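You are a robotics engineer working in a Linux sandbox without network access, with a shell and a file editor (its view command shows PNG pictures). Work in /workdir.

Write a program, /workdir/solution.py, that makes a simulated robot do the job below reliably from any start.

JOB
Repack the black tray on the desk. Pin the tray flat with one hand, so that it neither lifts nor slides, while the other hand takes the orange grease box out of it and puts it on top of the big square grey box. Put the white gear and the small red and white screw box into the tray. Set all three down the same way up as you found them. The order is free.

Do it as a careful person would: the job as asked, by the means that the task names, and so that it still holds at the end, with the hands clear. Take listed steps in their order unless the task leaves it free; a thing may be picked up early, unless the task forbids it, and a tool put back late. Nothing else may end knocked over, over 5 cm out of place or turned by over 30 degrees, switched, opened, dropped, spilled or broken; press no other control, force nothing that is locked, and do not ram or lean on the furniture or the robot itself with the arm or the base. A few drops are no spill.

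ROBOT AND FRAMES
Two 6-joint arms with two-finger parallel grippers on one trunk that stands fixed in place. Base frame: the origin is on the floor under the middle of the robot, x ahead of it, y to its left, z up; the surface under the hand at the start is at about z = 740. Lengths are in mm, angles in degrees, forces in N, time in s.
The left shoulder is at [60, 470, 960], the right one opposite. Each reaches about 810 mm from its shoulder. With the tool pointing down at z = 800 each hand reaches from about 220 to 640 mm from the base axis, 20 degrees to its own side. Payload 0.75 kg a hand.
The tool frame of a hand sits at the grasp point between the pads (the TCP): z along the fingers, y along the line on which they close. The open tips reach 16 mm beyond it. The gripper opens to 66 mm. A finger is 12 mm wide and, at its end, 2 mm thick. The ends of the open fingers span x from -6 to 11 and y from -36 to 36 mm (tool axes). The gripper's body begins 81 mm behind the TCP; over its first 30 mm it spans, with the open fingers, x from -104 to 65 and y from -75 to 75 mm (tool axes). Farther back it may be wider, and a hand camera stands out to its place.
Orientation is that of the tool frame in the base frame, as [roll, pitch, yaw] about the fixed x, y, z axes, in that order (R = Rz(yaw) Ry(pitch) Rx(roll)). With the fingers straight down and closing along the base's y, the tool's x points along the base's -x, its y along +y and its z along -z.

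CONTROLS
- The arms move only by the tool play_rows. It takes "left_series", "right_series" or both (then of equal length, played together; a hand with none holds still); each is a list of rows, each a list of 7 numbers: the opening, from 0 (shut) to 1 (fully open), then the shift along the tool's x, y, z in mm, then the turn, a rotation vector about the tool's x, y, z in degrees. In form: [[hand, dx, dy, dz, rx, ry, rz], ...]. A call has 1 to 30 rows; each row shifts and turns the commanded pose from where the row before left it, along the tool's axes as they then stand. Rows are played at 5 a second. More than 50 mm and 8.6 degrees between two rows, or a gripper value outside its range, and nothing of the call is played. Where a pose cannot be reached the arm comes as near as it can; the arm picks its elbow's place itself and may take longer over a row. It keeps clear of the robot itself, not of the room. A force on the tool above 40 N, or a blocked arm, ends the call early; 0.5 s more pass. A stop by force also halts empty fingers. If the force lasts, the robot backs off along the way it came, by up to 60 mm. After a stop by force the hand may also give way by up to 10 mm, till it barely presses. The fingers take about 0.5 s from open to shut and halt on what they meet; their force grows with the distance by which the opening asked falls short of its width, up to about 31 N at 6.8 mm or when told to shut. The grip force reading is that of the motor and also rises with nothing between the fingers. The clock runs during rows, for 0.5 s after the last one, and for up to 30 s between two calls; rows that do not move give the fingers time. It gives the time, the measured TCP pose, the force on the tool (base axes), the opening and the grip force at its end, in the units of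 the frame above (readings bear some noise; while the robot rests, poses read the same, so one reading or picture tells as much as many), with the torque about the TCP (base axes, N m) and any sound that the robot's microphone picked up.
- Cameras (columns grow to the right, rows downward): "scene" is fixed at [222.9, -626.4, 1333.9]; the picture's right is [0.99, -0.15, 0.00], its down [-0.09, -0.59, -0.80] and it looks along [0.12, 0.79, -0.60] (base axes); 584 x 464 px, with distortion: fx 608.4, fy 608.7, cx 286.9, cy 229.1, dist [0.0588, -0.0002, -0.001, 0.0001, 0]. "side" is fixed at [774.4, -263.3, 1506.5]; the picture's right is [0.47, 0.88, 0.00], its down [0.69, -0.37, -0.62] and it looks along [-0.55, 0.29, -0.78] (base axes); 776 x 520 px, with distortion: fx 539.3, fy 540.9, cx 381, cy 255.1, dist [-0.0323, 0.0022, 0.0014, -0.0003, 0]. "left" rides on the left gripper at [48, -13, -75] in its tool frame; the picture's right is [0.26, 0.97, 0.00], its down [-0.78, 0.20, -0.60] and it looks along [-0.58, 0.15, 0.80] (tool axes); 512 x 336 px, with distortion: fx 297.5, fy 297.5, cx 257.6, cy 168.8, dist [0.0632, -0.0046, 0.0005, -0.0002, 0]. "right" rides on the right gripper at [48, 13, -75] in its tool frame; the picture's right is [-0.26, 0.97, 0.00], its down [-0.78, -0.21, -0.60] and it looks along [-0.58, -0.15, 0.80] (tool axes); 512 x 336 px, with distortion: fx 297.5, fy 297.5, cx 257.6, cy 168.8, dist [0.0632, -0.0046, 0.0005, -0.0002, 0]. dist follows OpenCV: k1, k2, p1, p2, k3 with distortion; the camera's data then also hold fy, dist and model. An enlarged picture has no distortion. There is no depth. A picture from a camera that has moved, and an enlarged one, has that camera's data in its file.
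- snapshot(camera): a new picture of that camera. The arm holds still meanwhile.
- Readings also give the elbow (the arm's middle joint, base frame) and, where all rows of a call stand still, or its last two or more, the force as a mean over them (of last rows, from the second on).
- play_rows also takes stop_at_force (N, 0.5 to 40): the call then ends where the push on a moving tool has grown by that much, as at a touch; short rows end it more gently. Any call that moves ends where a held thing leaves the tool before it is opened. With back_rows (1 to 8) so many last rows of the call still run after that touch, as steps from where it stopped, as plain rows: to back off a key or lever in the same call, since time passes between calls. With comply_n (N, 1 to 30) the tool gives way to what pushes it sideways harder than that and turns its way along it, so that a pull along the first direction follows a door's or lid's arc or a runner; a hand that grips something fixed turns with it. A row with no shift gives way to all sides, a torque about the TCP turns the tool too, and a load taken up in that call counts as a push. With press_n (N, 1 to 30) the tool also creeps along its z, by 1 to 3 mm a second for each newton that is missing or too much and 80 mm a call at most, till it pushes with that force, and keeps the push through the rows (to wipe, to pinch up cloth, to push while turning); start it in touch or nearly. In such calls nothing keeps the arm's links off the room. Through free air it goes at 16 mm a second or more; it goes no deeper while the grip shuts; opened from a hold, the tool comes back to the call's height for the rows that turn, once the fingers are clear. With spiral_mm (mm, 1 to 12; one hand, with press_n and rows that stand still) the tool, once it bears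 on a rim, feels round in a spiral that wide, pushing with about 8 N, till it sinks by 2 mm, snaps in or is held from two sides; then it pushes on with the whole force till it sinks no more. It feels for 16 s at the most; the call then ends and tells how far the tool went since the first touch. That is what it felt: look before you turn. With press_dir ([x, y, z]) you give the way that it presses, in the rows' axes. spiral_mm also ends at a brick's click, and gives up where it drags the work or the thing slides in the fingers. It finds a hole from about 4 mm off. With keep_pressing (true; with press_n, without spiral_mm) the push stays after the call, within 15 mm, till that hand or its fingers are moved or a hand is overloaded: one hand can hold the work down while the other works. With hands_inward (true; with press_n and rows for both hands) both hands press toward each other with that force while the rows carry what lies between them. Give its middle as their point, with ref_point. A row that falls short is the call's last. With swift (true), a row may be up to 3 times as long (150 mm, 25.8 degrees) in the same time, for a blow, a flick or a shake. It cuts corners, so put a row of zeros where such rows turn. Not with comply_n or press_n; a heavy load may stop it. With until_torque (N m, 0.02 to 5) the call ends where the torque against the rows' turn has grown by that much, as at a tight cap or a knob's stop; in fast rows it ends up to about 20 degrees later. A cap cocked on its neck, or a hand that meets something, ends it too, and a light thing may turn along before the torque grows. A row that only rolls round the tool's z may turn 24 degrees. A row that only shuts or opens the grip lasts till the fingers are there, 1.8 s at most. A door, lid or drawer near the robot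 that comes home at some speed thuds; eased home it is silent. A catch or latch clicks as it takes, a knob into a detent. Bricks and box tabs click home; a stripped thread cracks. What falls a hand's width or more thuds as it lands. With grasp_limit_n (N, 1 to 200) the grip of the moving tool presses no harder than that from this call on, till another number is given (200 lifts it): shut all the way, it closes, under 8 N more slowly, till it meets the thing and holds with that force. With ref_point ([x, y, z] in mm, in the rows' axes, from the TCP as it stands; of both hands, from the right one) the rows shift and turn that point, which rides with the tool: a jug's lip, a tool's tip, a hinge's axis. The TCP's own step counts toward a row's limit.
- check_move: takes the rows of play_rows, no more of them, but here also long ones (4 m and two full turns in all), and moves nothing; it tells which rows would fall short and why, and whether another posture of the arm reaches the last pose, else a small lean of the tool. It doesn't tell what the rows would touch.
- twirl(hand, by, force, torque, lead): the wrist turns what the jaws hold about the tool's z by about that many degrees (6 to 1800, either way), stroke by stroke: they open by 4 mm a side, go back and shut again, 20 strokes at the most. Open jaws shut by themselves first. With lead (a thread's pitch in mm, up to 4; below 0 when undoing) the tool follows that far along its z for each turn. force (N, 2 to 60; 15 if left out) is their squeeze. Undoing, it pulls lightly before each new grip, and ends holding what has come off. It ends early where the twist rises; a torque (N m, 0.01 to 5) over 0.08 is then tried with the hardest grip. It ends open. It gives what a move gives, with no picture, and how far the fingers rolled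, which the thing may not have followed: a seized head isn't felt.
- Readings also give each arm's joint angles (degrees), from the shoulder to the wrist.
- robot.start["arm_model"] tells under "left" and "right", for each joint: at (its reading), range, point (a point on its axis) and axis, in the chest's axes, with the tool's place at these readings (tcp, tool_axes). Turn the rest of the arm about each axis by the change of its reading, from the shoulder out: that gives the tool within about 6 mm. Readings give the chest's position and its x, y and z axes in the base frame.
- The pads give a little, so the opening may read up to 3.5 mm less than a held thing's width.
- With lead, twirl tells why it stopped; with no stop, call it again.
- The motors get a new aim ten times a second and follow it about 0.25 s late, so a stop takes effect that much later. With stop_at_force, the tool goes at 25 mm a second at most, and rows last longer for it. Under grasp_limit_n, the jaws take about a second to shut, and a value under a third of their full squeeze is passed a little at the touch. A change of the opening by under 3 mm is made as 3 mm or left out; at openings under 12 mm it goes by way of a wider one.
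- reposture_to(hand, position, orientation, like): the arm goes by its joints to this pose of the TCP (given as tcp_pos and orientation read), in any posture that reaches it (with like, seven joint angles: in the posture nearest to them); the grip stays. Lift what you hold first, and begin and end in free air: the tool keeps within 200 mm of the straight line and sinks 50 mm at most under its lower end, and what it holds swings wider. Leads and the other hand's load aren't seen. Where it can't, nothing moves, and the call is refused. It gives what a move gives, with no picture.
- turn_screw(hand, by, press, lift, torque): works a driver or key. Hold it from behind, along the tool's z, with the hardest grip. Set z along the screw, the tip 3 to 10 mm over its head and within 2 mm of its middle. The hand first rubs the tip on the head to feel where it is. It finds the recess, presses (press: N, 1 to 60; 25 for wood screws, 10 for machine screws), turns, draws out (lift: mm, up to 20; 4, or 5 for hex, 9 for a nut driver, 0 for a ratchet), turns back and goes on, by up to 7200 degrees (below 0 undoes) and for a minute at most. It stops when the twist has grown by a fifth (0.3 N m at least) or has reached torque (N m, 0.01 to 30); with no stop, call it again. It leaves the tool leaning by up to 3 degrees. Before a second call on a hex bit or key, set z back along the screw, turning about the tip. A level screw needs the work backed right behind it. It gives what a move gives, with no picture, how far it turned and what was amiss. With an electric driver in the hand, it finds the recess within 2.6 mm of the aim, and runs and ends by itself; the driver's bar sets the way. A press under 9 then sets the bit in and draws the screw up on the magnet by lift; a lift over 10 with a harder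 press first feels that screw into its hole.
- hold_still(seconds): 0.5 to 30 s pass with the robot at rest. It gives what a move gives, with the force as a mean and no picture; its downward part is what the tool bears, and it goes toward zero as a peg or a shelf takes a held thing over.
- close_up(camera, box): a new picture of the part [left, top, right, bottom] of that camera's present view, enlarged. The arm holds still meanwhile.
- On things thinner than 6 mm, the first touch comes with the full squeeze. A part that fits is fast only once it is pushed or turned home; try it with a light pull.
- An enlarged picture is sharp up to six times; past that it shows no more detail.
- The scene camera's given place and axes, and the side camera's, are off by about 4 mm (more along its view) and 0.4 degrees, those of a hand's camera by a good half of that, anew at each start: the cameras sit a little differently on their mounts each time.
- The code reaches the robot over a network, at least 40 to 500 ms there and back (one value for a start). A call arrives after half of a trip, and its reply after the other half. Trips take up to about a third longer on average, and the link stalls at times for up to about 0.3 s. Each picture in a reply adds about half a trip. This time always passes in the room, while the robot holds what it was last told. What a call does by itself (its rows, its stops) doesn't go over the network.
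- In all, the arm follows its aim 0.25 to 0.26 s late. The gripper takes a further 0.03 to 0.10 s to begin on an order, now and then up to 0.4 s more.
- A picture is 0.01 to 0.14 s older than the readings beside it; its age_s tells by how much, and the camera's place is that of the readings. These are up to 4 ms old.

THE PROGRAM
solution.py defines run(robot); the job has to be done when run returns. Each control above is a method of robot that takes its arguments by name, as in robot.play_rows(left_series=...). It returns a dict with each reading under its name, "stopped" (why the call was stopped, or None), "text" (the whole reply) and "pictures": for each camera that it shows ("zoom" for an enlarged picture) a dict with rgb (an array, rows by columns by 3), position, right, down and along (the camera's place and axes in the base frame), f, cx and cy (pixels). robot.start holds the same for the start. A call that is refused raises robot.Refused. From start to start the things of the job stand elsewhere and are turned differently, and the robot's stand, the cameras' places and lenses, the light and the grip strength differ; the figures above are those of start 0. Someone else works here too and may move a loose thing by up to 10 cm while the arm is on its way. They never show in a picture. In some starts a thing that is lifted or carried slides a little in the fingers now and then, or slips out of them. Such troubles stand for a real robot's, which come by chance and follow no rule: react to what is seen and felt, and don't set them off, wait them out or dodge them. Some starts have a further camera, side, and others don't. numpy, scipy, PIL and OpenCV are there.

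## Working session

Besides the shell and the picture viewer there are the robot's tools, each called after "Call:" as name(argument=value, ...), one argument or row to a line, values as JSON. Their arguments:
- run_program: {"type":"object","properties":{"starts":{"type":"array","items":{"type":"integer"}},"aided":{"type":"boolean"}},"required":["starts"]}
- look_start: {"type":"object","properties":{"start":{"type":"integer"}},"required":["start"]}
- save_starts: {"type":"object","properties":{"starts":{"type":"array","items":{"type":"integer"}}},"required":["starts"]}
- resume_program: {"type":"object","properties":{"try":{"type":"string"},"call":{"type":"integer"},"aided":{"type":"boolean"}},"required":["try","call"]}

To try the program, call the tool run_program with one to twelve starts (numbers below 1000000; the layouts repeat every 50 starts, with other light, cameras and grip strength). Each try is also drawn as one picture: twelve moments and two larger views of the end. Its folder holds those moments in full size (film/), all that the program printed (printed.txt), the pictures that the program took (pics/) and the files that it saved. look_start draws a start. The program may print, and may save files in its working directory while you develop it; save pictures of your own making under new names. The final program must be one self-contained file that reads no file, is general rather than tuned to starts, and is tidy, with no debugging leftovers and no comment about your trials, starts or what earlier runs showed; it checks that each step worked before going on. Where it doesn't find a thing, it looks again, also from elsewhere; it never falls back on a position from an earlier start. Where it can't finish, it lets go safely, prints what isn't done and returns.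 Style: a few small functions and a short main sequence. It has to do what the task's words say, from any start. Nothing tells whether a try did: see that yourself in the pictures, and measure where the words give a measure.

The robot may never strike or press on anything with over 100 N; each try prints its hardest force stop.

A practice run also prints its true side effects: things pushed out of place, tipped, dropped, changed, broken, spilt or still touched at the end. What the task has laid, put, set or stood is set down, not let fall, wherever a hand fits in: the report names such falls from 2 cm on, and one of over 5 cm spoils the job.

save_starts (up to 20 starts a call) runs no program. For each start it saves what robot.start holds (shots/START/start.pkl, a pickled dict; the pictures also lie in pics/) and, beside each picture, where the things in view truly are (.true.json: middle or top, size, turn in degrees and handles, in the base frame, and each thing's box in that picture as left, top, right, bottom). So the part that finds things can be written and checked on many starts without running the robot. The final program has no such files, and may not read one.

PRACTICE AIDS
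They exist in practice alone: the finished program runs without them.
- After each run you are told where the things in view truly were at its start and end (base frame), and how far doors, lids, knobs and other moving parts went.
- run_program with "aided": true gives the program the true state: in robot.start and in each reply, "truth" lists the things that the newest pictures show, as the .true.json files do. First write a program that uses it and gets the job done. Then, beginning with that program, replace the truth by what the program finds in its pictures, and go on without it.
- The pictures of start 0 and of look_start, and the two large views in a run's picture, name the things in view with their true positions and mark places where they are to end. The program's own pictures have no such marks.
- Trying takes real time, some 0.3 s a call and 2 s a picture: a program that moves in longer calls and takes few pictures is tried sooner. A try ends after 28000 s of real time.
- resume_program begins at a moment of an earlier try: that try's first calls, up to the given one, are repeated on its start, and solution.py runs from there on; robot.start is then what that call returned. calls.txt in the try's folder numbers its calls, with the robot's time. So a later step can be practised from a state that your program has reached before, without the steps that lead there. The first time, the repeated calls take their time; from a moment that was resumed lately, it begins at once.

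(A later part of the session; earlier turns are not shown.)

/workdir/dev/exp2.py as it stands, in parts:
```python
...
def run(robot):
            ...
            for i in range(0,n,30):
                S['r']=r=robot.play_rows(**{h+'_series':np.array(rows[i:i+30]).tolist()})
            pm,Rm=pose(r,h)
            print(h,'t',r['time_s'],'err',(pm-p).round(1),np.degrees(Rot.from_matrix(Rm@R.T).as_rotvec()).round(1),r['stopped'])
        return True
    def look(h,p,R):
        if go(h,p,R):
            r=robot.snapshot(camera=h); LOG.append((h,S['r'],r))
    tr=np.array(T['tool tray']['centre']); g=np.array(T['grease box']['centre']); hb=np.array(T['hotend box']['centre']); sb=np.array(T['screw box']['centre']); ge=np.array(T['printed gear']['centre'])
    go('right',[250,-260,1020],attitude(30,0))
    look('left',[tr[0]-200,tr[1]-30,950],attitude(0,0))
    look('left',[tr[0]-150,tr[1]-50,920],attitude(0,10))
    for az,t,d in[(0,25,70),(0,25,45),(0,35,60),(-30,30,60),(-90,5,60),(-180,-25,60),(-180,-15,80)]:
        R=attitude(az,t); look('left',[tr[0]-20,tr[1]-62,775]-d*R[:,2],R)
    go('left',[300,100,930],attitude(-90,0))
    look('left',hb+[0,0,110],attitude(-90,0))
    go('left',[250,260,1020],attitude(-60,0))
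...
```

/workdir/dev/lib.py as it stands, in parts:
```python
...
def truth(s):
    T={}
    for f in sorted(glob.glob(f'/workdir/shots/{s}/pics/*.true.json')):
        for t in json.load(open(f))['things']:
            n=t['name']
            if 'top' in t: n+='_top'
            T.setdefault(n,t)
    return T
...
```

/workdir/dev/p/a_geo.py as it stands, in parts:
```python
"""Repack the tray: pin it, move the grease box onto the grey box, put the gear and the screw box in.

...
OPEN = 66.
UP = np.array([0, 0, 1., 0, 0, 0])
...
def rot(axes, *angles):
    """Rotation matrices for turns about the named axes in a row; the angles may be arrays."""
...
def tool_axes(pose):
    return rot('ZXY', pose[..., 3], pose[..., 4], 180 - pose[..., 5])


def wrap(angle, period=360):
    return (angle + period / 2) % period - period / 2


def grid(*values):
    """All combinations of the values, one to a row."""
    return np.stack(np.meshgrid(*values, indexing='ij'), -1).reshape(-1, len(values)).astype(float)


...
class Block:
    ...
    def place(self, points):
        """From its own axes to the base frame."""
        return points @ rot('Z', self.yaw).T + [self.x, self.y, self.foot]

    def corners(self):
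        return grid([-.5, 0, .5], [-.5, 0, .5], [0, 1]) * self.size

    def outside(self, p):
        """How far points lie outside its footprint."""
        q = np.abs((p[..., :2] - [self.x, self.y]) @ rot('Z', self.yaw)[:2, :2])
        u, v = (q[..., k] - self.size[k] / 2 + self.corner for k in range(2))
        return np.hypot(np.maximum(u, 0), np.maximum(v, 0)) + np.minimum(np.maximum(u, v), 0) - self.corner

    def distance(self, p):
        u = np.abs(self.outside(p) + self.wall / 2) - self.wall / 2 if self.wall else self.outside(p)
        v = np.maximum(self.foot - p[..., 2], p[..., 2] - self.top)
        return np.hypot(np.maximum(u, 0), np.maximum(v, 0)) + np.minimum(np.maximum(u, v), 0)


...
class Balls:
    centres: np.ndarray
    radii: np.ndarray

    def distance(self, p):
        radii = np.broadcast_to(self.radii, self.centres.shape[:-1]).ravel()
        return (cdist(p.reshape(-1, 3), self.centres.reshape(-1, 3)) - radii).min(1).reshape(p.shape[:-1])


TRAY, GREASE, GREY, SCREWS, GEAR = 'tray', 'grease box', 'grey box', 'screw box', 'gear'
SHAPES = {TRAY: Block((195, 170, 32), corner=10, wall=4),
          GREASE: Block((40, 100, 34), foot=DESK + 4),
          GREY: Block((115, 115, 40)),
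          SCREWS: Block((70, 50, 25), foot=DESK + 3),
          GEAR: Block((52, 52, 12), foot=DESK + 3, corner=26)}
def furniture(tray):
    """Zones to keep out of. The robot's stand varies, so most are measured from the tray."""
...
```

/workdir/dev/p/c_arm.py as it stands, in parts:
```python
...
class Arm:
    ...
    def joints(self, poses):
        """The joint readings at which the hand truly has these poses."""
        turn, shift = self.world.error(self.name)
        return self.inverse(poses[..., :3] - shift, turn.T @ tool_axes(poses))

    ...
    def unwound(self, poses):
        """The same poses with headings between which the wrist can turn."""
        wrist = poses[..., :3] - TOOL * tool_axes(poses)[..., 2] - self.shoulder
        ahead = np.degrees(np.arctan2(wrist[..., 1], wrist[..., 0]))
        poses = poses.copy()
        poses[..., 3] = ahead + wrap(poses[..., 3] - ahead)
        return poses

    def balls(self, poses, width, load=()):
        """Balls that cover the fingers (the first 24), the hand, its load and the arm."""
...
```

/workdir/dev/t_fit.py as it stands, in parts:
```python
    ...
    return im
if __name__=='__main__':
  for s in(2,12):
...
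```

```bash
cd /workdir/dev && cat > p/d_plan.py <<'E'


# ---------------------------------------------------------------- planning

GRIPS = {GREASE: (40, 54, 18), SCREWS: (50, OPEN, 7), GEAR: (50, OPEN, 1.5)}   # width, opening, height of the tips
BAYS = {SCREWS: 42, GEAR: -42}      # how far left of the tray's middle each is best put
HEADROOM = 16                       # between a carried thing and the edge that it passes over
LET_GO = 10                         # how far the fingers open to release


@dataclass
class Plan:
    risk: float
    arm: Arm
    grasp: np.ndarray
    landing: np.ndarray


def line(start, end, count=12):
    return np.linspace(start, end, count, axis=-2)


def effort(start, end):
    return np.linalg.norm((end - start) * [1, 1, 1, 1.5, 3, 3], axis=-1)


def route(arm, start, goal, obstacles, width, load=()):
    """The corners of a clear path, straight or by way of one further pose, and its risk."""
    spread = [80, 80, 20, 25, 0, 0] if len(load) else [90, 90, 50, 40, 0, 15]
    detours = np.random.default_rng(0).normal(size=(150, 6)) * spread
    detours[:, 2], detours[0] = np.abs(detours[:, 2]), 0
    inherent = np.linspace(*arm.risk(np.array([start, goal]), width, obstacles, load), 21)
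    for count in (1, len(detours)):
        via = (start + goal) / 2 + detours[:count]
        paths = np.concatenate([line(start, via)[:, 1:], line(via, goal)[:, 1:-1]], 1)
        jumps = np.abs(np.diff(arm.joints(paths), axis=1)).max((1, 2)) > 45
        extra = np.maximum(arm.risk(paths, width, obstacles, load) - inherent.clip(0, 3), 0)
        risk = extra.max(1) + extra.mean(1) + BLOCKED * jumps
        best = np.argmin(risk + (effort(start, via) + effort(via, goal)) / 1500)
        if risk[best] < .15:
            break
    return [via[best], goal], risk[best]


def grasps(arm, thing):
    """Poses that take a thing across its narrow side, and how awkward each is."""
    turns = np.arange(0, 360, 30) if thing.corner else np.array([0, 180]) + 90 * (thing.size[1] > thing.size[0])
    slides = [0] if thing.corner else np.linspace(-1, 1, 5) * max(thing.size[:2]) / 5
    asides, leans = ([-3.5, 0, 3.5], [-20, -15, -10, 0, 10, 15, 20]) if thing.name == GREASE else ([0], [0])
    slide, aside, turn, lean, tilt = grid(slides, asides, turns, leans, np.arange(-28, 50, 7)).T
    poses = np.c_[np.zeros((len(turn), 3)), thing.yaw + turn, lean, tilt]
    axes = tool_axes(poses)
    tips = np.c_[slide, aside, GRIPS[thing.name][2] + 5.5 * np.abs(axes[:, 2, 0])]
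    poses[:, :3] = thing.place((rot('Z', turn) @ tips[..., None])[..., 0]) - 16 * axes[..., 2]
    return arm.unwound(poses), np.abs(slide) / 150 + np.abs(aside) / 50 + np.abs(lean) / 14 + (tilt / 70)**2


def seat(target):
    """The height at which things stand in or on the target."""
    return target.foot + target.wall if target.wall else target.top


def spots(thing, target, neighbours):
    """Places (x, y, yaw) for a thing in or on the target, and how poor each is."""
    places = grid(*(np.linspace(-.3, .3, 11) * side for side in target.size[:2]), np.arange(0, 360, 15))
    places = np.c_[target.place(places * [1, 1, 0])[:, :2], places[:, 2] + target.yaw]
    rims = places[:, None] + thing.corners()[::2] * (.85 if thing.corner else 1) @ rot('Z', -places[:, 2])
    gaps = np.min([-target.outside(rims) - target.wall] + [other.outside(rims) for other in neighbours], (0, 2))
    if target.wall:
        return places[gaps > 9], (np.exp((9 - gaps) / 5) + ((places[:, 1] - target.y - BAYS[thing.name]) / 35)**2)[gaps > 9]
    return places[gaps > 2], ((np.hypot(places[:, 0] - target.x, places[:, 1] - target.y) / 40)**2 + (8 - gaps) / 20)[gaps > 2]


def landing(arm, grasp, thing, target, obstacles):
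    """The risk of the best pose in which to set down a thing taken at the grasp, and that pose."""
    places, poor = spots(thing, target, [other for other in obstacles if other.name in (GEAR, SCREWS, GREASE)])
    if not len(places):
        return BLOCKED, grasp
    turn = places[:, 2] - thing.yaw
    poses = np.tile(grasp * [1, 1, 1, 1, 0, 1], (len(places), 1))
    held = (grasp[:3] - [thing.x, thing.y, thing.foot]) @ tool_axes(grasp) @ tool_axes(poses[0]).T
    poses[:, :3] = rot('Z', turn) @ held + np.c_[places[:, :2], np.full(len(places), seat(target))]
    poses[:, 3] += turn
    poses = arm.unwound(poses)
    risk = arm.risk(poses, GRIPS[thing.name][0] + LET_GO, obstacles) + poor + effort(grasp, poses) / 2000
    return risk.min(), poses[risk.argmin()]


def plan(arms, thing, target, obstacles):
    """The least risky way for one of the arms to take the thing and set it on the target."""
    best = Plan(BLOCKED, None, None, None)
    width, opening, _ = GRIPS[thing.name]
    for arm in arms:
        poses, risk = grasps(arm, thing)
        risk += arm.risk(poses, opening, obstacles(arm))
        risk[risk < BLOCKED] += arm.risk(poses[risk < BLOCKED] + 45 * UP, opening, obstacles(arm)) / 2
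        order = np.argsort(risk)
        _, firsts = np.unique(poses[order, 3:].round(), axis=0, return_index=True)
        for k in order[np.sort(firsts)]:
            if risk[k] < best.risk:
                more, pose = landing(arm, poses[k], thing, target, obstacles(arm))
                if risk[k] + more < best.risk:
                    load = (thing.place(thing.corners()) - poses[k, :3]) @ tool_axes(poses[k])
                    more += route(arm, poses[k] + 44 * UP, pose + clearance(target) * UP, obstacles(arm), width, load)[1]
                    best = min(best, Plan(risk[k] + more, arm, poses[k], pose), key=lambda option: option.risk)
    return best


def clearance(target):
    return target.top + HEADROOM - seat(target)


def pins(arm, tray):
    """Poses with the shut fingers slanting across the tray's rim, just above it."""
    poses = []
    for wall, along, skew, spin in grid(range(4), np.linspace(-1, 1, 9), [-40, -20, 0, 20, 40], [-80, -40, 0, 40, 80]):
        inward = tray.yaw + 90 * wall
        depth, length = np.roll(tray.size[:2], int(wall)) / 2
        tip = rot('Z', inward) @ [17 - depth, along * (length - 25), 0] + [tray.x, tray.y, tray.top + 6]
        axes = rot('ZYZ', inward + skew, 130, spin)
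        heading, lean, pitch = Rotation.from_matrix(axes).as_euler('ZXY', degrees=True)
        poses.append([*tip - 16 * axes[:, 2], heading, lean, wrap(180 - pitch)])
    return arm.unwound(np.array(poses))
E
sed -i 's/^class Balls:\n//' p/a_geo.py; python - <<'E'
s=open('p/a_geo.py').read()
s=s.replace("    radii: np.ndarray\n","    radii: np.ndarray\n    name: str = 'arm'\n")
open('p/a_geo.py','w').write(s)
E
cat > t_plan.py <<'E'
import sys,time
src=''.join(open(f'p/{n}.py').read() for n in('a_geo','c_arm','d_plan')); exec(src)
import lib
from multiprocessing import Pool
TN={TRAY:'tool tray',GREASE:'grease box',GREY:'hotend box',SCREWS:'screw box',GEAR:'printed gear'}
class W:
    def error(s,n): return np.eye(3),np.zeros(3)
class Rb: pass
def f(p): return ' '.join('%d'%round(v) for v in p)
def moved(thing,g,L,target):
    d=L[3]-g[3]; c=L[:3]+rot('Z',d)@([thing.x,thing.y,thing.foot]-g[:3]); return replace(thing,x=c[0],y=c[1],foot=c[2],yaw=thing.yaw+d)
def one(s):
    t0=time.time(); rb=Rb(); rb.start=lib.load(s); tr=lib.truth(s); left,right=(Arm(rb,W(),n) for n in('left','right'))
    T={n:replace(SHAPES[n],x=tr[k]['centre'][0],y=tr[k]['centre'][1],yaw=tr[k]['yaw'],name=n) for n,k in TN.items()}
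    room=furniture(T[TRAY]); msg='%2d'%s
    for name,target in((GREASE,GREY),(SCREWS,TRAY),(GEAR,TRAY)):
        obst=room+[t for n,t in T.items() if n!=name]
        if name==GREASE:
            pn=pins(right,T[TRAY]); base=right.risk(pn,0,room+list(T.values())); pn,base=pn[base<BLOCKED],base[base<BLOCKED]
            G,r=grasps(left,T[name]); r+=left.risk(G,54,obst); k=np.argsort(r)[:40]; G,r=G[k],r[k]
            def ob(p): b=right.balls(p,0); return replace(b,radii=b.radii+12)
            pre=base+[(r+left.risk(np.stack([G,G+44*UP]),54,[ob(p)]).sum(0)).min() for p in pn]
            opts=[]
            for k in np.argsort(pre)[:int(12)]:
                P=plan([left],T[name],T[target],lambda a:obst+[ob(pn[k])]); opts.append((P.risk+base[k],k,P))
            tot,k,P=min(opts,key=lambda o:o[0]); rank=[o[1] for o in opts].index(k)
            if P.arm:
              sw=left.balls(np.array([P.grasp,P.grasp+44*UP,P.landing]),54); pb=right.balls(pn[k],0)
              msg+=' pin#%d/%d[%s] gap %d'%(rank,len(pn),f(pn[k]-np.r_[T[TRAY].x,T[TRAY].y,788,0,0,0]),(sw.distance(pb.centres)-pb.radii).min())
        else: P=plan([left,right],T[name],T[target],lambda a:obst)
        if not P.arm: msg+=' | %s NONE'%name; continue
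        T[name]=moved(T[name],P.grasp,P.landing,T[target])
        msg+=' | %s [%s]->%d %.1f'%(P.arm.name[0],f(P.grasp[3:]),P.landing[3],P.risk)
        if target==TRAY: msg+=' @%d,%d'%(T[name].x-T[TRAY].x,T[name].y-T[TRAY].y)
    return msg+' %ds'%(time.time()-t0)
if __name__=='__main__':
    for m in Pool(2).map(one,[int(a) for a in sys.argv[1:]] or range(50)): print(m)
E
export OMP_NUM_THREADS=1 OPENBLAS_NUM_THREADS=1; time python t_plan.py 0 1 2 4 6 12 13 20 27 33 37 38 39 40 44 47
```

```text
 0 pin#0/199[41 -92 0 -5 49 12] gap 26 | l [0 -10 35]->61 2.4 | l [-38 0 28]->15 1.1 @-10,35 | r [-56 0 35]->75 2.4 @-20,-35 18s
 1 pin#9/108[-64 -92 0 42 29 42] gap 25 | l [-180 20 -7]->-186 2.7 | l [-108 0 7]->29 1.3 @-10,23 | l [-48 0 21]->-59 1.8 @20,-46 17s
 2 | grease box NONE | l [66 0 -14]->-90 1.0 @-10,35 | gear NONE 68s
 4 pin#0/75[-77 -80 0 68 -29 42] gap 31 | l [0 -10 7]->-55 19.9 | l [-87 0 0]->-90 0.9 @-10,35 | l [-61 0 21]->-59 1.6 @20,-46 90s
 6 | grease box NONE | l [-4 0 -7]->-90 1.6 @-10,35 | gear NONE 26s
12 | grease box NONE | l [-102 0 21]->30 1.1 @-10,35 | gear NONE 46s
13 pin#0/103[-51 -91 0 -6 49 12] gap 49 | l [-181 -15 -14]->-174 2.5 | l [-105 0 14]->29 1.3 @-9,23 | l [-69 0 21]->-61 1.8 @9,-46 11s
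20 pin#10/94[-64 -92 0 -5 49 12] gap 28 | l [-180 10 7]->-119 1.8 | l [-37 0 -7]->-90 0.8 @0,35 | l [95 0 -21]->120 1.9 @20,-46 38s
27 pin#1/184[-71 -82 0 16 49 12] gap 56 | l [91 -20 7]->41 2.9 | l [-19 0 7]->31 1.3 @-23,19 | l [-95 0 28]->-44 2.3 @35,-29 10s
33 pin#0/160[45 -78 0 -26 49 12] gap 29 | l [-91 0 7]->-118 1.3 | l [-121 0 14]->14 1.2 @-23,20 | l [-81 0 35]->-31 2.4 @46,-31 9s
37 pin#6/103[-64 -92 0 70 0 50] gap 24 | l [-180 15 -7]->-95 2.7 | l [5 0 28]->29 1.5 @10,35 | gear NONE 8s
38 pin#8/91[-64 -92 0 -5 49 12] gap 26 | l [-180 10 0]->-179 1.9 | l [-68 0 -7]->-90 1.2 @0,35 | l [-50 0 21]->-90 1.9 @-10,-46 22s
39 pin#0/167[-83 -75 0 111 -49 12] gap 58 | l [-184 -15 -7]->-197 2.4 | r [215 0 35]->56 4.7 @-10,0 | l [-116 0 28]->-34 3.5 @37,-49 37s
40 | grease box NONE | l [-79 0 21]->30 1.1 @-10,35 | gear NONE 47s
44 pin#10/136[-73 -84 0 71 -29 42] gap 20 | l [3 -10 21]->-18 2.4 | l [34 0 -14]->-87 0.8 @-1,35 | l [-60 0 28]->-57 2.2 @22,-45 63s
47 pin#1/192[-75 -81 0 -4 49 12] gap 52 | l [-89 20 7]->-120 3.3 | l [-98 0 21]->16 1.5 @-23,19 | r [-45 0 21]->76 3.3 @-22,-41 7s
real	4m23.543s
user	7m58.077s
sys	0m30.274s
```

```bash
cd /workdir/dev && cat > t_p2.py <<'E'
from t_plan import *
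for s in (2,4,6,12,40):
    rb=Rb(); rb.start=lib.load(s); tr=lib.truth(s); left,right=(Arm(rb,W(),n) for n in('left','right'))
    T={n:replace(SHAPES[n],x=tr[k]['centre'][0],y=tr[k]['centre'][1],yaw=tr[k]['yaw'],name=n) for n,k in TN.items()}
    print(s,{n:(t.x,t.y,t.yaw) for n,t in T.items()})
    room=furniture(T[TRAY]); name=GREASE; obst=room+[t for n,t in T.items() if n!=name]
    pn=pins(right,T[TRAY]); base=right.risk(pn,0,room+list(T.values())); pn,base=pn[base<BLOCKED],base[base<BLOCKED]
    G,r=grasps(left,T[name]); r+=left.risk(G,54,obst); m=(r<5)&(G[:,4]==0); G,r=G[m],r[m]
    pb=right.balls(pn,0); gb=left.balls(G,54)
    gap=np.array([(Balls(c,pb.radii).distance(gb.centres)-gb.radii).min(1) for c in pb.centres])
    for w in np.unique(pn[:,:2].round(-1)//30,axis=0):
        k=np.flatnonzero(((pn[:,:2].round(-1)//30)==w).all(1)); i,j=np.unravel_index(gap[k].argmax(),gap[k].shape); i=k[i]
        ob=Balls(pb.centres[i],pb.radii)
        L=np.array([[T[GREY].x,T[GREY].y,815,h,0,G[j,5]] for h in range(0,360,15)],float); L=left.unwound(L); L=L[left.risk(L,50,obst)<5]; lb=left.balls(L,50)
        if gap[i,j]>10: print('  pin',f(pn[i]),'%.1f'%base[i],'grasp',f(G[j]),'%.1f'%r[j],'gap %d'%gap[i,j],'land %d'%(ob.distance(lb.centres)-lb.radii).min(1).max())
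E
export OMP_NUM_THREADS=1 OPENBLAS_NUM_THREADS=1; time python t_p2.py
```

```text
2 {'tray': (490.0, 117.0, -90.0), 'grease box': (480.0, 55.0, -90.0), 'grey box': (322.0, 211.0, 12.0), 'screw box': (276.0, -57.0, -114.0), 'gear': (364.0, -84.0, -90.0)}
  pin 410 40 788 20 0 50 0.8 grasp 480 52 778 0 0 0 2.6 gap 34 land 83
  pin 410 81 788 -28 29 42 1.6 grasp 488 52 779 0 0 7 1.9 gap 43 land 28
  pin 410 113 788 95 -49 12 0.8 grasp 488 52 779 0 0 7 1.9 gap 43 land 7
  pin 410 131 788 95 -49 12 1.4 grasp 480 52 778 0 0 0 2.6 gap 55 land -13
  pin 413 163 788 115 -49 12 1.8 grasp 480 52 778 0 0 0 2.6 gap 44 land -7
  pin 426 25 788 -5 49 12 1.3 grasp 488 58 779 0 0 7 1.5 gap 25 land 147
  pin 422 27 788 50 0 50 1.8 grasp 480 52 778 0 0 0 2.6 gap 30 land 132
  pin 501 25 788 42 29 42 1.9 grasp 448 58 777 0 0 49 2.1 gap 24 land 219
  pin 531 25 788 42 29 42 2.2 grasp 448 58 777 0 0 49 2.1 gap 40 land 232
  pin 527 27 788 -25 49 12 2.2 grasp 448 58 777 0 0 49 2.1 gap 17 land 209
  pin 546 25 788 42 29 42 1.9 grasp 448 58 777 0 0 49 2.1 gap 50 land 239
  pin 542 27 788 -25 49 12 1.4 grasp 448 58 777 0 0 49 2.1 gap 30 land 216
4 {'tray': (540.0, 167.0, -90.0), 'grease box': (530.0, 105.0, -90.0), 'grey box': (354.0, 335.0, 79.0), 'screw box': (289.0, -28.0, -87.0), 'gear': (351.0, -103.0, 89.0)}
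  pin 472 77 788 50 0 50 1.7 grasp 530 102 778 0 0 0 2.8 gap 30 land 206
  pin 460 90 788 20 0 50 1.1 grasp 530 102 778 0 0 0 2.8 gap 32 land 150
  pin 463 141 788 -35 49 12 1.5 grasp 530 102 778 0 0 0 2.8 gap 24 land 141
  pin 476 75 788 -5 49 12 1.3 grasp 538 108 779 0 0 7 1.5 gap 25 land 224
6 {'tray': (490.0, 117.0, -90.0), 'grease box': (480.0, 55.0, -90.0), 'grey box': (297.0, 99.0, -84.0), 'screw box': (273.0, -15.0, -4.0), 'gear': (381.0, -133.0, -110.0)}
  pin 410 40 788 20 0 50 1.0 grasp 480 52 778 0 0 0 2.6 gap 34 land 11
  pin 410 81 788 -28 29 42 1.8 grasp 488 52 779 0 0 7 1.9 gap 43 land -29
  pin 410 95 788 -8 29 42 0.9 grasp 480 52 778 0 0 0 2.6 gap 30 land -19
  pin 410 131 788 48 -29 42 1.6 grasp 496 52 779 0 0 14 1.6 gap 28 land -29
  pin 413 163 788 68 -29 42 1.6 grasp 488 58 779 0 0 7 1.5 gap 28 land -32
  pin 426 25 788 -5 49 12 1.3 grasp 488 58 779 0 0 7 1.5 gap 25 land 67
  pin 422 27 788 50 0 50 1.8 grasp 480 52 778 0 0 0 2.6 gap 30 land 43
  pin 501 25 788 42 29 42 1.9 grasp 449 58 778 0 0 42 2.0 gap 16 land 156
  pin 531 25 788 42 29 42 2.2 grasp 449 58 778 0 0 42 2.0 gap 31 land 181
  pin 546 25 788 -5 49 12 1.8 grasp 449 58 778 0 0 42 2.0 gap 41 land 189
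  pin 542 27 788 -25 49 12 1.4 grasp 449 58 778 0 0 42 2.0 gap 21 land 164
12 {'tray': (540.0, 117.0, -90.0), 'grease box': (530.0, 55.0, -90.0), 'grey box': (349.0, 253.0, 103.0), 'screw box': (295.0, -84.0, 78.0), 'gear': (478.0, -148.0, -31.0)}
  pin 460 44 788 75 -49 12 1.1 grasp 536 52 779 0 0 14 2.2 gap 15 land 58
  pin 460 63 788 -28 29 42 1.7 grasp 536 52 779 0 0 14 2.2 gap 21 land 86
  pin 460 95 788 -55 49 12 0.9 grasp 536 52 779 0 0 14 2.2 gap 26 land 91
  pin 463 127 788 115 -49 12 0.9 grasp 536 52 779 0 0 14 2.2 gap 14 land 43
  pin 476 25 788 -5 49 12 1.2 grasp 536 58 779 0 0 14 1.5 gap 17 land 196
  pin 551 25 788 42 29 42 2.6 grasp 498 58 777 0 0 49 2.2 gap 24 land 265
  pin 592 27 788 -25 49 12 1.7 grasp 498 58 777 0 0 49 2.2 gap 30 land 263
40 {'tray': (540.0, 117.0, -90.0), 'grease box': (530.0, 55.0, -90.0), 'grey box': (354.0, 269.0, -67.0), 'screw box': (300.0, -92.0, 101.0), 'gear': (427.0, -145.0, -76.0)}
  pin 460 44 788 75 -49 12 1.1 grasp 536 52 779 0 0 14 2.2 gap 15 land 68
  pin 460 63 788 -28 29 42 1.7 grasp 536 52 779 0 0 14 2.2 gap 21 land 99
  pin 460 95 788 -55 49 12 0.9 grasp 536 52 779 0 0 14 2.2 gap 26 land 105
  pin 463 127 788 115 -49 12 0.9 grasp 536 52 779 0 0 14 2.2 gap 14 land 53
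  pin 476 25 788 -5 49 12 1.2 grasp 536 58 779 0 0 14 1.5 gap 17 land 210
  pin 551 25 788 42 29 42 2.6 grasp 498 58 777 0 0 49 2.2 gap 24 land 275
  pin 592 27 788 -25 49 12 1.7 grasp 498 58 777 0 0 49 2.2 gap 30 land 275
real	0m3.150s
user	0m2.821s
sys	0m0.253s
```

```bash
cd /workdir/dev && python - <<'E'
s=open('p/d_plan.py').read()
s=s.replace("""    detours = np.random.default_rng(0).normal(size=(150, 6)) * spread
    detours[:, 2], detours[0] = np.abs(detours[:, 2]), 0
""","""    dice = np.random.default_rng(0)
    detours = dice.normal(size=(150, 6)) * spread
    detours[:, 2] = np.abs(detours[:, 2])
    detours += dice.uniform(-.4, .4, (150, 1)) * (goal - start)
    detours[0] = 0
""")
s=s.replace("np.abs(lean) / 14","np.abs(lean) / 7")
s=s.replace("for k in order[np.sort(firsts)]:","for k in order[np.sort(firsts)[:5]]:")
s=s.replace("""    for wall, along, skew, spin in grid(range(4), np.linspace(-1, 1, 9), [-40, -20, 0, 20, 40], [-80, -40, 0, 40, 80]):""","""    angles = [-40, -20, 0, 20, 40], [50, 60], [-80, -40, 0, 40, 80]
    for wall, along, skew, slant, spin in grid(range(4), np.linspace(-1, 1, 9), *angles):""").replace("inward + skew, 130, spin","inward + skew, 180 - slant, spin")
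open('p/d_plan.py','w').write(s)
E
sed -i 's/b.radii+12/b.radii+7/; s/int(12)/int(6)/' t_plan.py
export OMP_NUM_THREADS=1 OPENBLAS_NUM_THREADS=1; time python t_plan.py 0 1 2 4 6 12 13 20 27 33 37 38 39 40 44 47
```

```text
 0 pin#1/332[52 -90 0 22 29 42] gap 16 | l [0 0 42]->60 2.8 | l [-38 0 28]->15 1.1 @-10,35 | l [-56 0 42]->-44 3.3 @30,-46 7s
 1 pin#0/154[-65 -94 -2 -1 59 17] gap 22 | l [0 0 21]->39 1.9 | l [-108 0 14]->29 1.1 @-10,35 | l [-48 0 28]->-59 1.6 @10,-46 6s
 2 pin#4/244[-81 -77 -2 20 0 60] gap 32 | l [0 0 7]->-32 1.4 | l [66 0 -14]->-90 1.0 @-10,35 | l [-60 0 21]->-59 1.5 @20,-46 10s
 4 pin#0/107[-79 -81 -2 40 0 60] gap 33 | l [0 0 7]->-55 1.5 | l [-87 0 0]->-90 0.9 @-10,35 | l [-61 0 28]->-59 1.7 @20,-46 4s
 6 pin#2/172[-79 -81 -2 40 0 60] gap 25 | l [0 -10 14]->-84 2.7 | l [-184 0 14]->29 2.5 @0,35 | l [-50 0 35]->-45 2.3 @30,-46 5s
12 pin#2/212[-79 -81 -2 63 -34 53] gap 20 | l [0 0 14]->58 1.8 | l [-102 0 21]->30 1.0 @-10,35 | gear NONE 8s
13 pin#0/137[-51 -91 0 -6 49 12] gap 49 | l [-181 -15 -14]->-174 3.5 | l [-105 0 14]->29 1.3 @-9,23 | l [-69 0 21]->-61 1.8 @9,-46 4s
20 pin#5/127[-77 -80 0 12 29 42] gap 20 | l [0 0 14]->-30 2.0 | l [-37 0 -7]->-90 0.8 @0,35 | l [95 0 -21]->120 1.9 @20,-46 7s
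27 pin#1/262[-71 -82 0 16 49 12] gap 56 | l [91 -20 7]->41 4.4 | l [-19 0 7]->31 1.3 @-23,19 | l [-95 0 28]->-44 2.3 @35,-29 4s
33 pin#0/253[45 -78 0 -26 49 12] gap 29 | l [-91 0 7]->-118 1.2 | l [-121 0 14]->14 1.2 @-23,20 | l [-81 0 35]->-31 2.4 @46,-31 4s
37 pin#2/141[-64 -92 0 -5 49 12] gap 14 | l [0 0 21]->-51 2.5 | l [5 0 28]->29 1.5 @10,35 | gear NONE 3s
38 pin#5/124[-69 -91 -2 -21 59 17] gap 27 | l [0 0 14]->-44 1.4 | l [-68 0 -7]->-90 1.2 @0,35 | l [-50 0 21]->-90 1.9 @-10,-46 4s
39 pin#2/273[-83 -75 0 111 -49 12] gap 58 | l [-184 -15 -7]->-197 3.4 | r [35 0 -28]->-108 5.4 @-21,-21 | l [64 0 -28]->-198 3.0 @38,-37 6s
40 pin#0/212[-79 -81 -2 40 0 60] gap 23 | l [0 0 14]->68 19.8 | l [-79 0 21]->30 1.0 @-10,35 | l [-46 0 42]->-45 3.2 @30,-46 9s
44 pin#4/216[-78 -77 -2 3 0 60] gap 31 | l [3 0 7]->-17 2.5 | l [34 0 -14]->-87 0.8 @-1,35 | l [-60 0 28]->-57 2.2 @22,-45 7s
47 pin#4/290[-75 -81 0 71 0 50] gap 35 | l [-89 20 7]->-120 4.8 | l [-98 0 21]->16 1.5 @-23,19 | l [-75 0 42]->-29 3.3 @47,-29 3s
real	0m51.875s
user	1m30.827s
sys	0m5.019s
```

```bash
cd /workdir/dev && python - <<'E'
s=open('p/d_plan.py').read()
a=s.index("def plan(arms"); b=s.index("def clearance")
s=s[:a]+'''def plan(arms, thing, target, obstacles):
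    """The least risky way for one of the arms to take the thing and set it on the target."""
    width, opening, _ = GRIPS[thing.name]
    options = []
    for arm in arms:
        poses, risk = grasps(arm, thing)
        risk += arm.risk(poses, opening, obstacles)
        risk[risk < BLOCKED] += arm.risk(poses[risk < BLOCKED] + LIFT * UP, opening, obstacles) / 2
        order = np.argsort(risk)[:np.sum(risk < min(risk.min() + 4, BLOCKED))]
        _, kinds = np.unique(poses[order, 5 if thing.corner else 3:].round(), axis=0, return_index=True)
        for k in order[np.sort(kinds)[:12]]:
            more, pose = landing(arm, poses[k], thing, target, obstacles)
            options.append(Plan(risk[k] + more, arm, poses[k], pose))
    best = Plan(BLOCKED)
    for option in sorted(options, key=by_risk)[:5]:
        if option.risk < best.risk:
            load = (thing.place(thing.corners()) - option.grasp[:3]) @ tool_axes(option.grasp)
            above = option.landing + clearance(target) * UP
            option.risk += route(option.arm, option.grasp + LIFT * UP, above, obstacles, width, load)[1]
            best = min(best, option, key=by_risk)
    return best


'''+s[b:]
s=s.replace('''    arm: Arm
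    grasp: np.ndarray
    landing: np.ndarray
''','''    arm: Arm = None
    grasp: np.ndarray = None
    landing: np.ndarray = None


def by_risk(option):
    return option.risk
''').replace("LET_GO = 10 ","LIFT = 45\nLET_GO = 10 ")
open('p/d_plan.py','w').write(s)
E
sed -i 's/lambda a:obst/obst/' t_plan.py
export OMP_NUM_THREADS=1 OPENBLAS_NUM_THREADS=1; time python t_plan.py
```

```text
 0 pin#1/332[52 -90 0 22 29 42] gap 16 | l [0 0 42]->60 2.8 | l [-38 0 28]->15 1.1 @-10,35 | r [-56 0 35]->75 2.4 @-20,-35 8s
 1 pin#0/154[-65 -94 -2 -1 59 17] gap 22 | l [0 0 21]->39 1.9 | l [-108 0 14]->29 1.1 @-10,35 | l [-48 0 28]->-59 1.6 @10,-46 6s
 2 pin#4/244[-81 -77 -2 20 0 60] gap 32 | l [0 0 7]->-32 1.4 | l [66 0 -14]->-90 1.0 @-10,35 | l [-60 0 21]->-59 1.6 @20,-46 10s
 3 pin#4/213[-80 -77 0 -8 29 42] gap 17 | l [0 0 7]->0 2.5 | l [-5 0 21]->29 0.9 @-10,35 | l [-107 0 28]->-44 1.8 @30,-46 10s
 4 pin#0/107[-79 -81 -2 40 0 60] gap 33 | l [0 0 7]->-55 1.5 | l [-87 0 0]->-90 0.9 @-10,35 | l [-61 0 28]->-59 1.7 @20,-46 5s
 5 pin#1/333[52 -90 0 22 29 42] gap 16 | l [0 0 42]->66 2.8 | r [36 0 -28]->-120 5.6 @-20,-23 | l [-79 0 42]->-30 5.0 @40,-58 7s
 6 pin#2/172[-79 -81 -2 40 0 60] gap 25 | l [0 -10 14]->-84 2.7 | l [-184 0 14]->29 2.5 @0,35 | l [-50 0 28]->-44 2.3 @30,-46 7s
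 7 pin#0/176[-80 -77 0 -8 29 42] gap 20 | l [0 0 14]->-56 2.4 | l [-72 0 21]->30 1.0 @-10,35 | r [125 0 -28]->-105 2.8 @-20,-46 5s
 8 | grease box NONE | l [68 0 -14]->-90 1.3 @-10,35 | gear NONE 11s
 9 pin#0/314[52 -90 0 22 29 42] gap 12 | l [0 0 35]->55 3.0 | screw box NONE | r [-36 0 28]->60 2.1 @-20,-35 7s
10 | grease box NONE | l [-1 0 -7]->-90 1.0 @-10,35 | gear NONE 11s
11 pin#5/233[-79 -81 -2 40 0 60] gap 33 | l [0 0 7]->-19 1.4 | l [-57 0 -7]->-90 1.1 @-10,35 | l [-98 0 28]->-60 1.9 @20,-46 8s
12 pin#2/212[-79 -81 -2 63 -34 53] gap 20 | l [0 0 14]->58 1.9 | l [-102 0 21]->30 1.0 @-10,35 | gear NONE 9s
13 pin#0/137[-51 -91 0 -6 49 12] gap 49 | l [-181 -15 -14]->-174 3.5 | l [-105 0 14]->29 1.3 @-9,23 | l [-69 0 21]->-61 1.8 @9,-46 5s
14 pin#0/175[-80 -77 0 -8 29 42] gap 21 | l [0 0 14]->-49 2.0 | l [53 0 -7]->-90 1.0 @-10,35 | l [-124 0 35]->-44 2.5 @30,-46 7s
15 pin#5/247[-81 -77 -2 20 0 60] gap 32 | l [0 0 7]->-49 1.4 | l [-48 0 14]->30 1.5 @-10,23 | l [-78 0 28]->-59 2.1 @10,-46 10s
16 pin#1/174[-81 -77 -2 20 0 60] gap 19 | l [0 0 7]->-21 3.0 | l [-153 0 -7]->-90 1.1 @-10,35 | l [-114 0 21]->-75 2.0 @0,-46 7s
17 pin#0/212[-81 -77 -2 20 0 60] gap 20 | l [0 0 21]->-90 2.0 | screw box NONE | l [-85 0 28]->-45 1.5 @10,-35 8s
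18 pin#0/277[52 -90 0 22 29 42] gap 12 | l [0 0 35]->-86 3.0 | l [-24 0 28]->14 1.2 @-10,35 | r [-62 0 35]->75 2.4 @-20,-35 7s
19 pin#3/233[-81 -77 -2 20 0 60] gap 32 | l [0 0 7]->-11 1.5 | l [-8 0 -7]->-90 1.0 @-10,35 | r [102 0 -28]->-105 2.5 @-20,-46 8s
20 pin#5/127[-77 -80 0 12 29 42] gap 20 | l [0 0 14]->-30 2.0 | l [-37 0 -7]->-90 0.8 @0,35 | l [95 0 -21]->120 1.9 @20,-46 9s
21 pin#3/151[-81 -77 -2 -3 34 53] gap 31 | l [-180 0 7]->-118 1.3 | l [14 0 -14]->-90 0.8 @0,35 | l [100 0 -21]->120 1.9 @20,-46 11s
22 | grease box NONE | l [-56 0 7]->30 1.4 @-10,23 | gear NONE 11s
23 pin#4/236[-81 -77 -2 20 0 60] gap 28 | l [0 0 14]->-37 1.5 | l [-7 0 -7]->-90 1.0 @-10,35 | l [-141 0 28]->-44 2.5 @30,-46 9s
24 pin#5/137[-79 -81 -2 40 0 60] gap 27 | l [0 0 7]->-118 1.4 | l [-2 0 -7]->-90 0.8 @0,35 | l [98 0 -21]->119 2.0 @20,-46 6s
25 pin#0/270[52 -90 0 22 29 42] gap 16 | l [0 0 42]->43 2.8 | l [-66 0 21]->14 1.2 @-10,35 | l [-65 0 35]->-44 2.4 @20,-46 4s
26 | grease box NONE | l [81 0 -14]->-90 1.0 @-10,35 | gear NONE 11s
27 pin#1/262[-71 -82 0 16 49 12] gap 56 | l [91 -20 7]->41 4.4 | l [-19 0 7]->31 1.3 @-23,19 | l [-95 0 28]->-44 2.3 @35,-29 6s
28 | grease box NONE | l [-8 0 7]->26 1.3 @-8,23 | gear NONE 12s
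29 pin#5/155[-79 -81 -2 63 -34 53] gap 26 | l [-180 0 7]->-178 1.4 | l [26 0 -14]->-90 0.8 @0,35 | l [104 0 -21]->90 1.8 @-10,-46 10s
30 pin#0/236[-83 -77 -2 37 0 60] gap 32 | l [-3 0 7]->-18 1.3 | l [-203 0 -7]->-92 1.6 @-8,35 | l [-71 0 14]->-93 1.5 @-12,-46 9s
31 pin#1/142[-77 -80 0 68 -29 42] gap 19 | l [0 0 7]->50 1.6 | l [5 0 -7]->-90 0.8 @0,35 | l [-51 0 28]->-60 2.0 @20,-46 7s
32 pin#0/315[52 -90 0 22 29 42] gap 16 | l [0 0 42]->55 2.8 | l [-85 0 28]->14 1.1 @-10,35 | r [90 0 -28]->-105 2.5 @-20,-46 4s
33 pin#0/253[45 -78 0 -26 49 12] gap 29 | l [-91 0 7]->-118 1.2 | l [-121 0 14]->14 1.2 @-23,20 | l [-81 0 35]->-31 2.4 @46,-31 5s
34 pin#0/231[52 -90 0 22 29 42] gap 16 | l [0 0 42]->28 2.9 | l [-73 0 21]->15 1.3 @-10,35 | r [-37 0 28]->75 2.4 @-20,-46 4s
35 pin#5/247[-81 -77 -2 20 0 60] gap 32 | l [0 0 7]->-48 1.4 | r [178 0 28]->60 8.9 @-30,-35 | l [-58 0 35]->-15 2.5 @40,-35 10s
36 pin#1/168[-65 -94 -2 -1 59 17] gap 22 | l [0 0 21]->15 1.9 | l [-11 0 21]->29 1.1 @-10,35 | l [-61 0 28]->-60 1.9 @10,-46 7s
37 pin#2/141[-64 -92 0 -5 49 12] gap 14 | l [0 0 21]->-51 2.5 | l [5 0 28]->29 1.5 @10,35 | gear NONE 4s
38 pin#5/124[-69 -91 -2 -21 59 17] gap 27 | l [0 0 14]->-44 1.4 | l [-68 0 -7]->-90 1.2 @0,35 | l [-50 0 21]->-90 1.8 @-10,-46 5s
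39 pin#2/273[-83 -75 0 111 -49 12] gap 58 | l [-184 -15 -7]->-197 3.4 | r [215 0 35]->56 4.7 @-10,0 | l [-116 0 28]->-34 3.5 @37,-49 8s
40 pin#0/212[-79 -81 -2 40 0 60] gap 23 | l [0 0 14]->68 19.7 | l [-79 0 21]->30 1.0 @-10,35 | l [-46 0 42]->-45 3.2 @30,-46 10s
41 pin#1/205[-81 -77 -2 20 0 60] gap 21 | l [0 0 14]->-68 1.8 | l [-96 0 21]->30 1.0 @-10,35 | l [-66 0 35]->-45 2.8 @30,-46 9s
42 pin#5/161[-65 -94 -2 -1 59 17] gap 23 | l [-180 0 -7]->-135 1.4 | l [83 0 -7]->-90 1.0 @-10,35 | l [-63 0 35]->-45 2.3 @30,-46 4s
43 pin#3/241[-81 -77 -2 20 0 60] gap 28 | l [0 0 14]->14 1.4 | r [113 0 35]->60 7.7 @-20,-23 | l [-53 0 28]->-29 3.0 @40,-46 8s
44 pin#4/216[-78 -77 -2 3 0 60] gap 31 | l [3 0 7]->-17 2.5 | l [34 0 -14]->-87 0.8 @-1,35 | l [-60 0 28]->-57 2.1 @22,-45 9s
45 | grease box NONE | l [32 0 -14]->-89 1.1 @-10,35 | gear NONE 11s
46 pin#0/231[-81 -77 -2 20 0 60] gap 32 | l [0 0 7]->34 1.4 | screw box NONE | l [-60 0 35]->-15 1.7 @0,-35 6s
47 pin#4/290[-75 -81 0 71 0 50] gap 35 | l [-89 20 7]->-120 4.8 | l [-98 0 21]->16 1.5 @-23,19 | l [-75 0 42]->-29 3.3 @47,-29 4s
48 pin#0/173[-80 -77 0 -8 29 42] gap 21 | l [0 0 14]->-47 2.0 | l [-57 0 21]->30 1.0 @-10,35 | l [-70 0 28]->-60 1.8 @10,-46 7s
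49 pin#3/238[-79 -81 -2 40 0 60] gap 33 | l [0 0 7]->-36 1.4 | screw box NONE | l [-74 0 28]->-45 1.5 @10,-35 8s
real	3m42.052s
user	6m17.065s
sys	0m19.077s
```

```bash
cd /workdir/dev && cat > t_p2.py <<'E'
from t_plan import *
for s,name in ((12,GEAR),(37,GEAR),(9,SCREWS),(17,SCREWS),(46,SCREWS),(49,SCREWS)):
    rb=Rb(); rb.start=lib.load(s); tr=lib.truth(s); left,right=(Arm(rb,W(),n) for n in('left','right'))
    T={n:replace(SHAPES[n],x=tr[k]['centre'][0],y=tr[k]['centre'][1],yaw=tr[k]['yaw'],name=n) for n,k in TN.items()}
    print(s,{n:(t.x,t.y,t.yaw) for n,t in T.items()})
    T[GREASE]=replace(T[GREASE],x=T[GREY].x,y=T[GREY].y,foot=780)
    room=furniture(T[TRAY]); obst=room+[t for n,t in T.items() if n!=name]
    for arm in (left,right):
      G,r=grasps(arm,T[name]); r+=arm.risk(G,66,obst); r2=arm.risk(G+45*UP,66,obst); o=''
      for t in np.unique(G[:,5]):
        k=np.flatnonzero(G[:,5]==t); k=k[(r+r2/2)[k].argmin()]
        if r[k]<BLOCKED: rl,L=landing(arm,G[k],T[name],T[TRAY],obst); o+=' | %d h%d %.1f %.1f L%.1f'%(t,G[k,3],r[k],r2[k],rl)
      print('  ',arm.name[0],o)
E
export OMP_NUM_THREADS=1 OPENBLAS_NUM_THREADS=1; time python t_p2.py
```

```text
12 {'tray': (540.0, 117.0, -90.0), 'grease box': (530.0, 55.0, -90.0), 'grey box': (349.0, 253.0, 103.0), 'screw box': (295.0, -84.0, 78.0), 'gear': (478.0, -148.0, -31.0)}
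   l 
   r  | -28 h149 0.6 0.0 L20.2 | -21 h118 0.5 0.0 L20.2 | -14 h118 0.5 0.0 L20.2 | -7 h118 0.5 0.1 L20.2 | 0 h59 0.6 0.1 L20.2 | 7 h29 1.0 0.5 L20.2 | 14 h-31 0.7 0.3 L20.2 | 21 h-31 0.6 0.1 L20.2 | 28 h-30 0.6 0.1 L20.2 | 35 h-30 0.7 0.0 L20.2 | 42 h-31 0.9 0.0 L20.2 | 49 h-31 1.0 0.0 L20.2
37 {'tray': (540.0, 117.0, -90.0), 'grease box': (530.0, 55.0, -90.0), 'grey box': (372.0, 78.0, 84.0), 'screw box': (382.0, -64.0, 5.0), 'gear': (448.0, -152.0, 79.0)}
   l 
   r  | -28 h139 0.7 0.0 L20.2 | -21 h109 0.6 0.0 L20.2 | -14 h109 0.5 0.1 L20.2 | -7 h48 0.6 0.1 L20.2 | 0 h48 0.6 0.1 L20.2 | 7 h48 1.2 0.5 L20.2 | 14 h-40 1.1 0.5 L20.2 | 21 h-40 0.8 0.2 L20.2 | 28 h-40 0.7 0.1 L20.2 | 35 h-41 0.9 0.0 L20.2 | 42 h-41 1.5 0.0 L20.2 | 49 h-11 2.7 0.1 L20.2
9 {'tray': (540.0, 67.0, -90.0), 'grease box': (530.0, 5.0, -90.0), 'grey box': (331.0, 140.0, 145.0), 'screw box': (307.0, -83.0, 29.0), 'gear': (452.0, -166.0, 54.0)}
   l 
   r  | -28 h29 0.5 0.0 L5.0 | -21 h29 0.3 0.0 L20.2 | -14 h28 0.3 0.0 L20.2 | -7 h29 0.2 0.0 L20.2 | 0 h29 0.2 0.0 L20.2 | 7 h29 0.2 0.0 L20.2 | 14 h29 0.3 0.0 L20.2 | 21 h28 0.3 0.0 L20.2 | 28 h209 0.5 0.1 L4.9 | 35 h28 0.6 0.1 L3.8 | 42 h29 0.8 0.1 L2.5 | 49 h29 1.6 0.1 L2.8
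17 {'tray': (540.0, 117.0, -90.0), 'grease box': (530.0, 55.0, -90.0), 'grey box': (351.0, 238.0, 45.0), 'screw box': (303.0, -118.0, 5.0), 'gear': (381.0, -74.0, -175.0)}
   l 
   r  | -28 h5 0.4 0.0 L20.2 | -21 h4 0.3 0.0 L20.2 | -14 h4 0.3 0.0 L20.2 | -7 h4 0.3 0.0 L20.2 | 0 h5 0.2 0.0 L20.2 | 7 h5 0.2 0.0 L20.2 | 14 h184 0.3 0.0 L20.2 | 21 h185 0.3 0.0 L20.2 | 28 h185 0.4 0.0 L20.2 | 35 h185 0.6 0.0 L20.2 | 42 h185 0.8 0.0 L6.8 | 49 h185 1.2 0.1 L7.4
46 {'tray': (490.0, 117.0, -90.0), 'grease box': (480.0, 55.0, -90.0), 'grey box': (267.0, 171.0, 169.0), 'screw box': (247.0, -98.0, 97.0), 'gear': (380.0, -136.0, -60.0)}
   l 
   r 
49 {'tray': (490.0, 117.0, -90.0), 'grease box': (480.0, 55.0, -90.0), 'grey box': (313.0, 179.0, 98.0), 'screw box': (253.0, -44.0, 89.0), 'gear': (376.0, -121.0, -14.0)}
   l 
   r 
real	0m1.300s
user	0m1.055s
sys	0m0.110s
```

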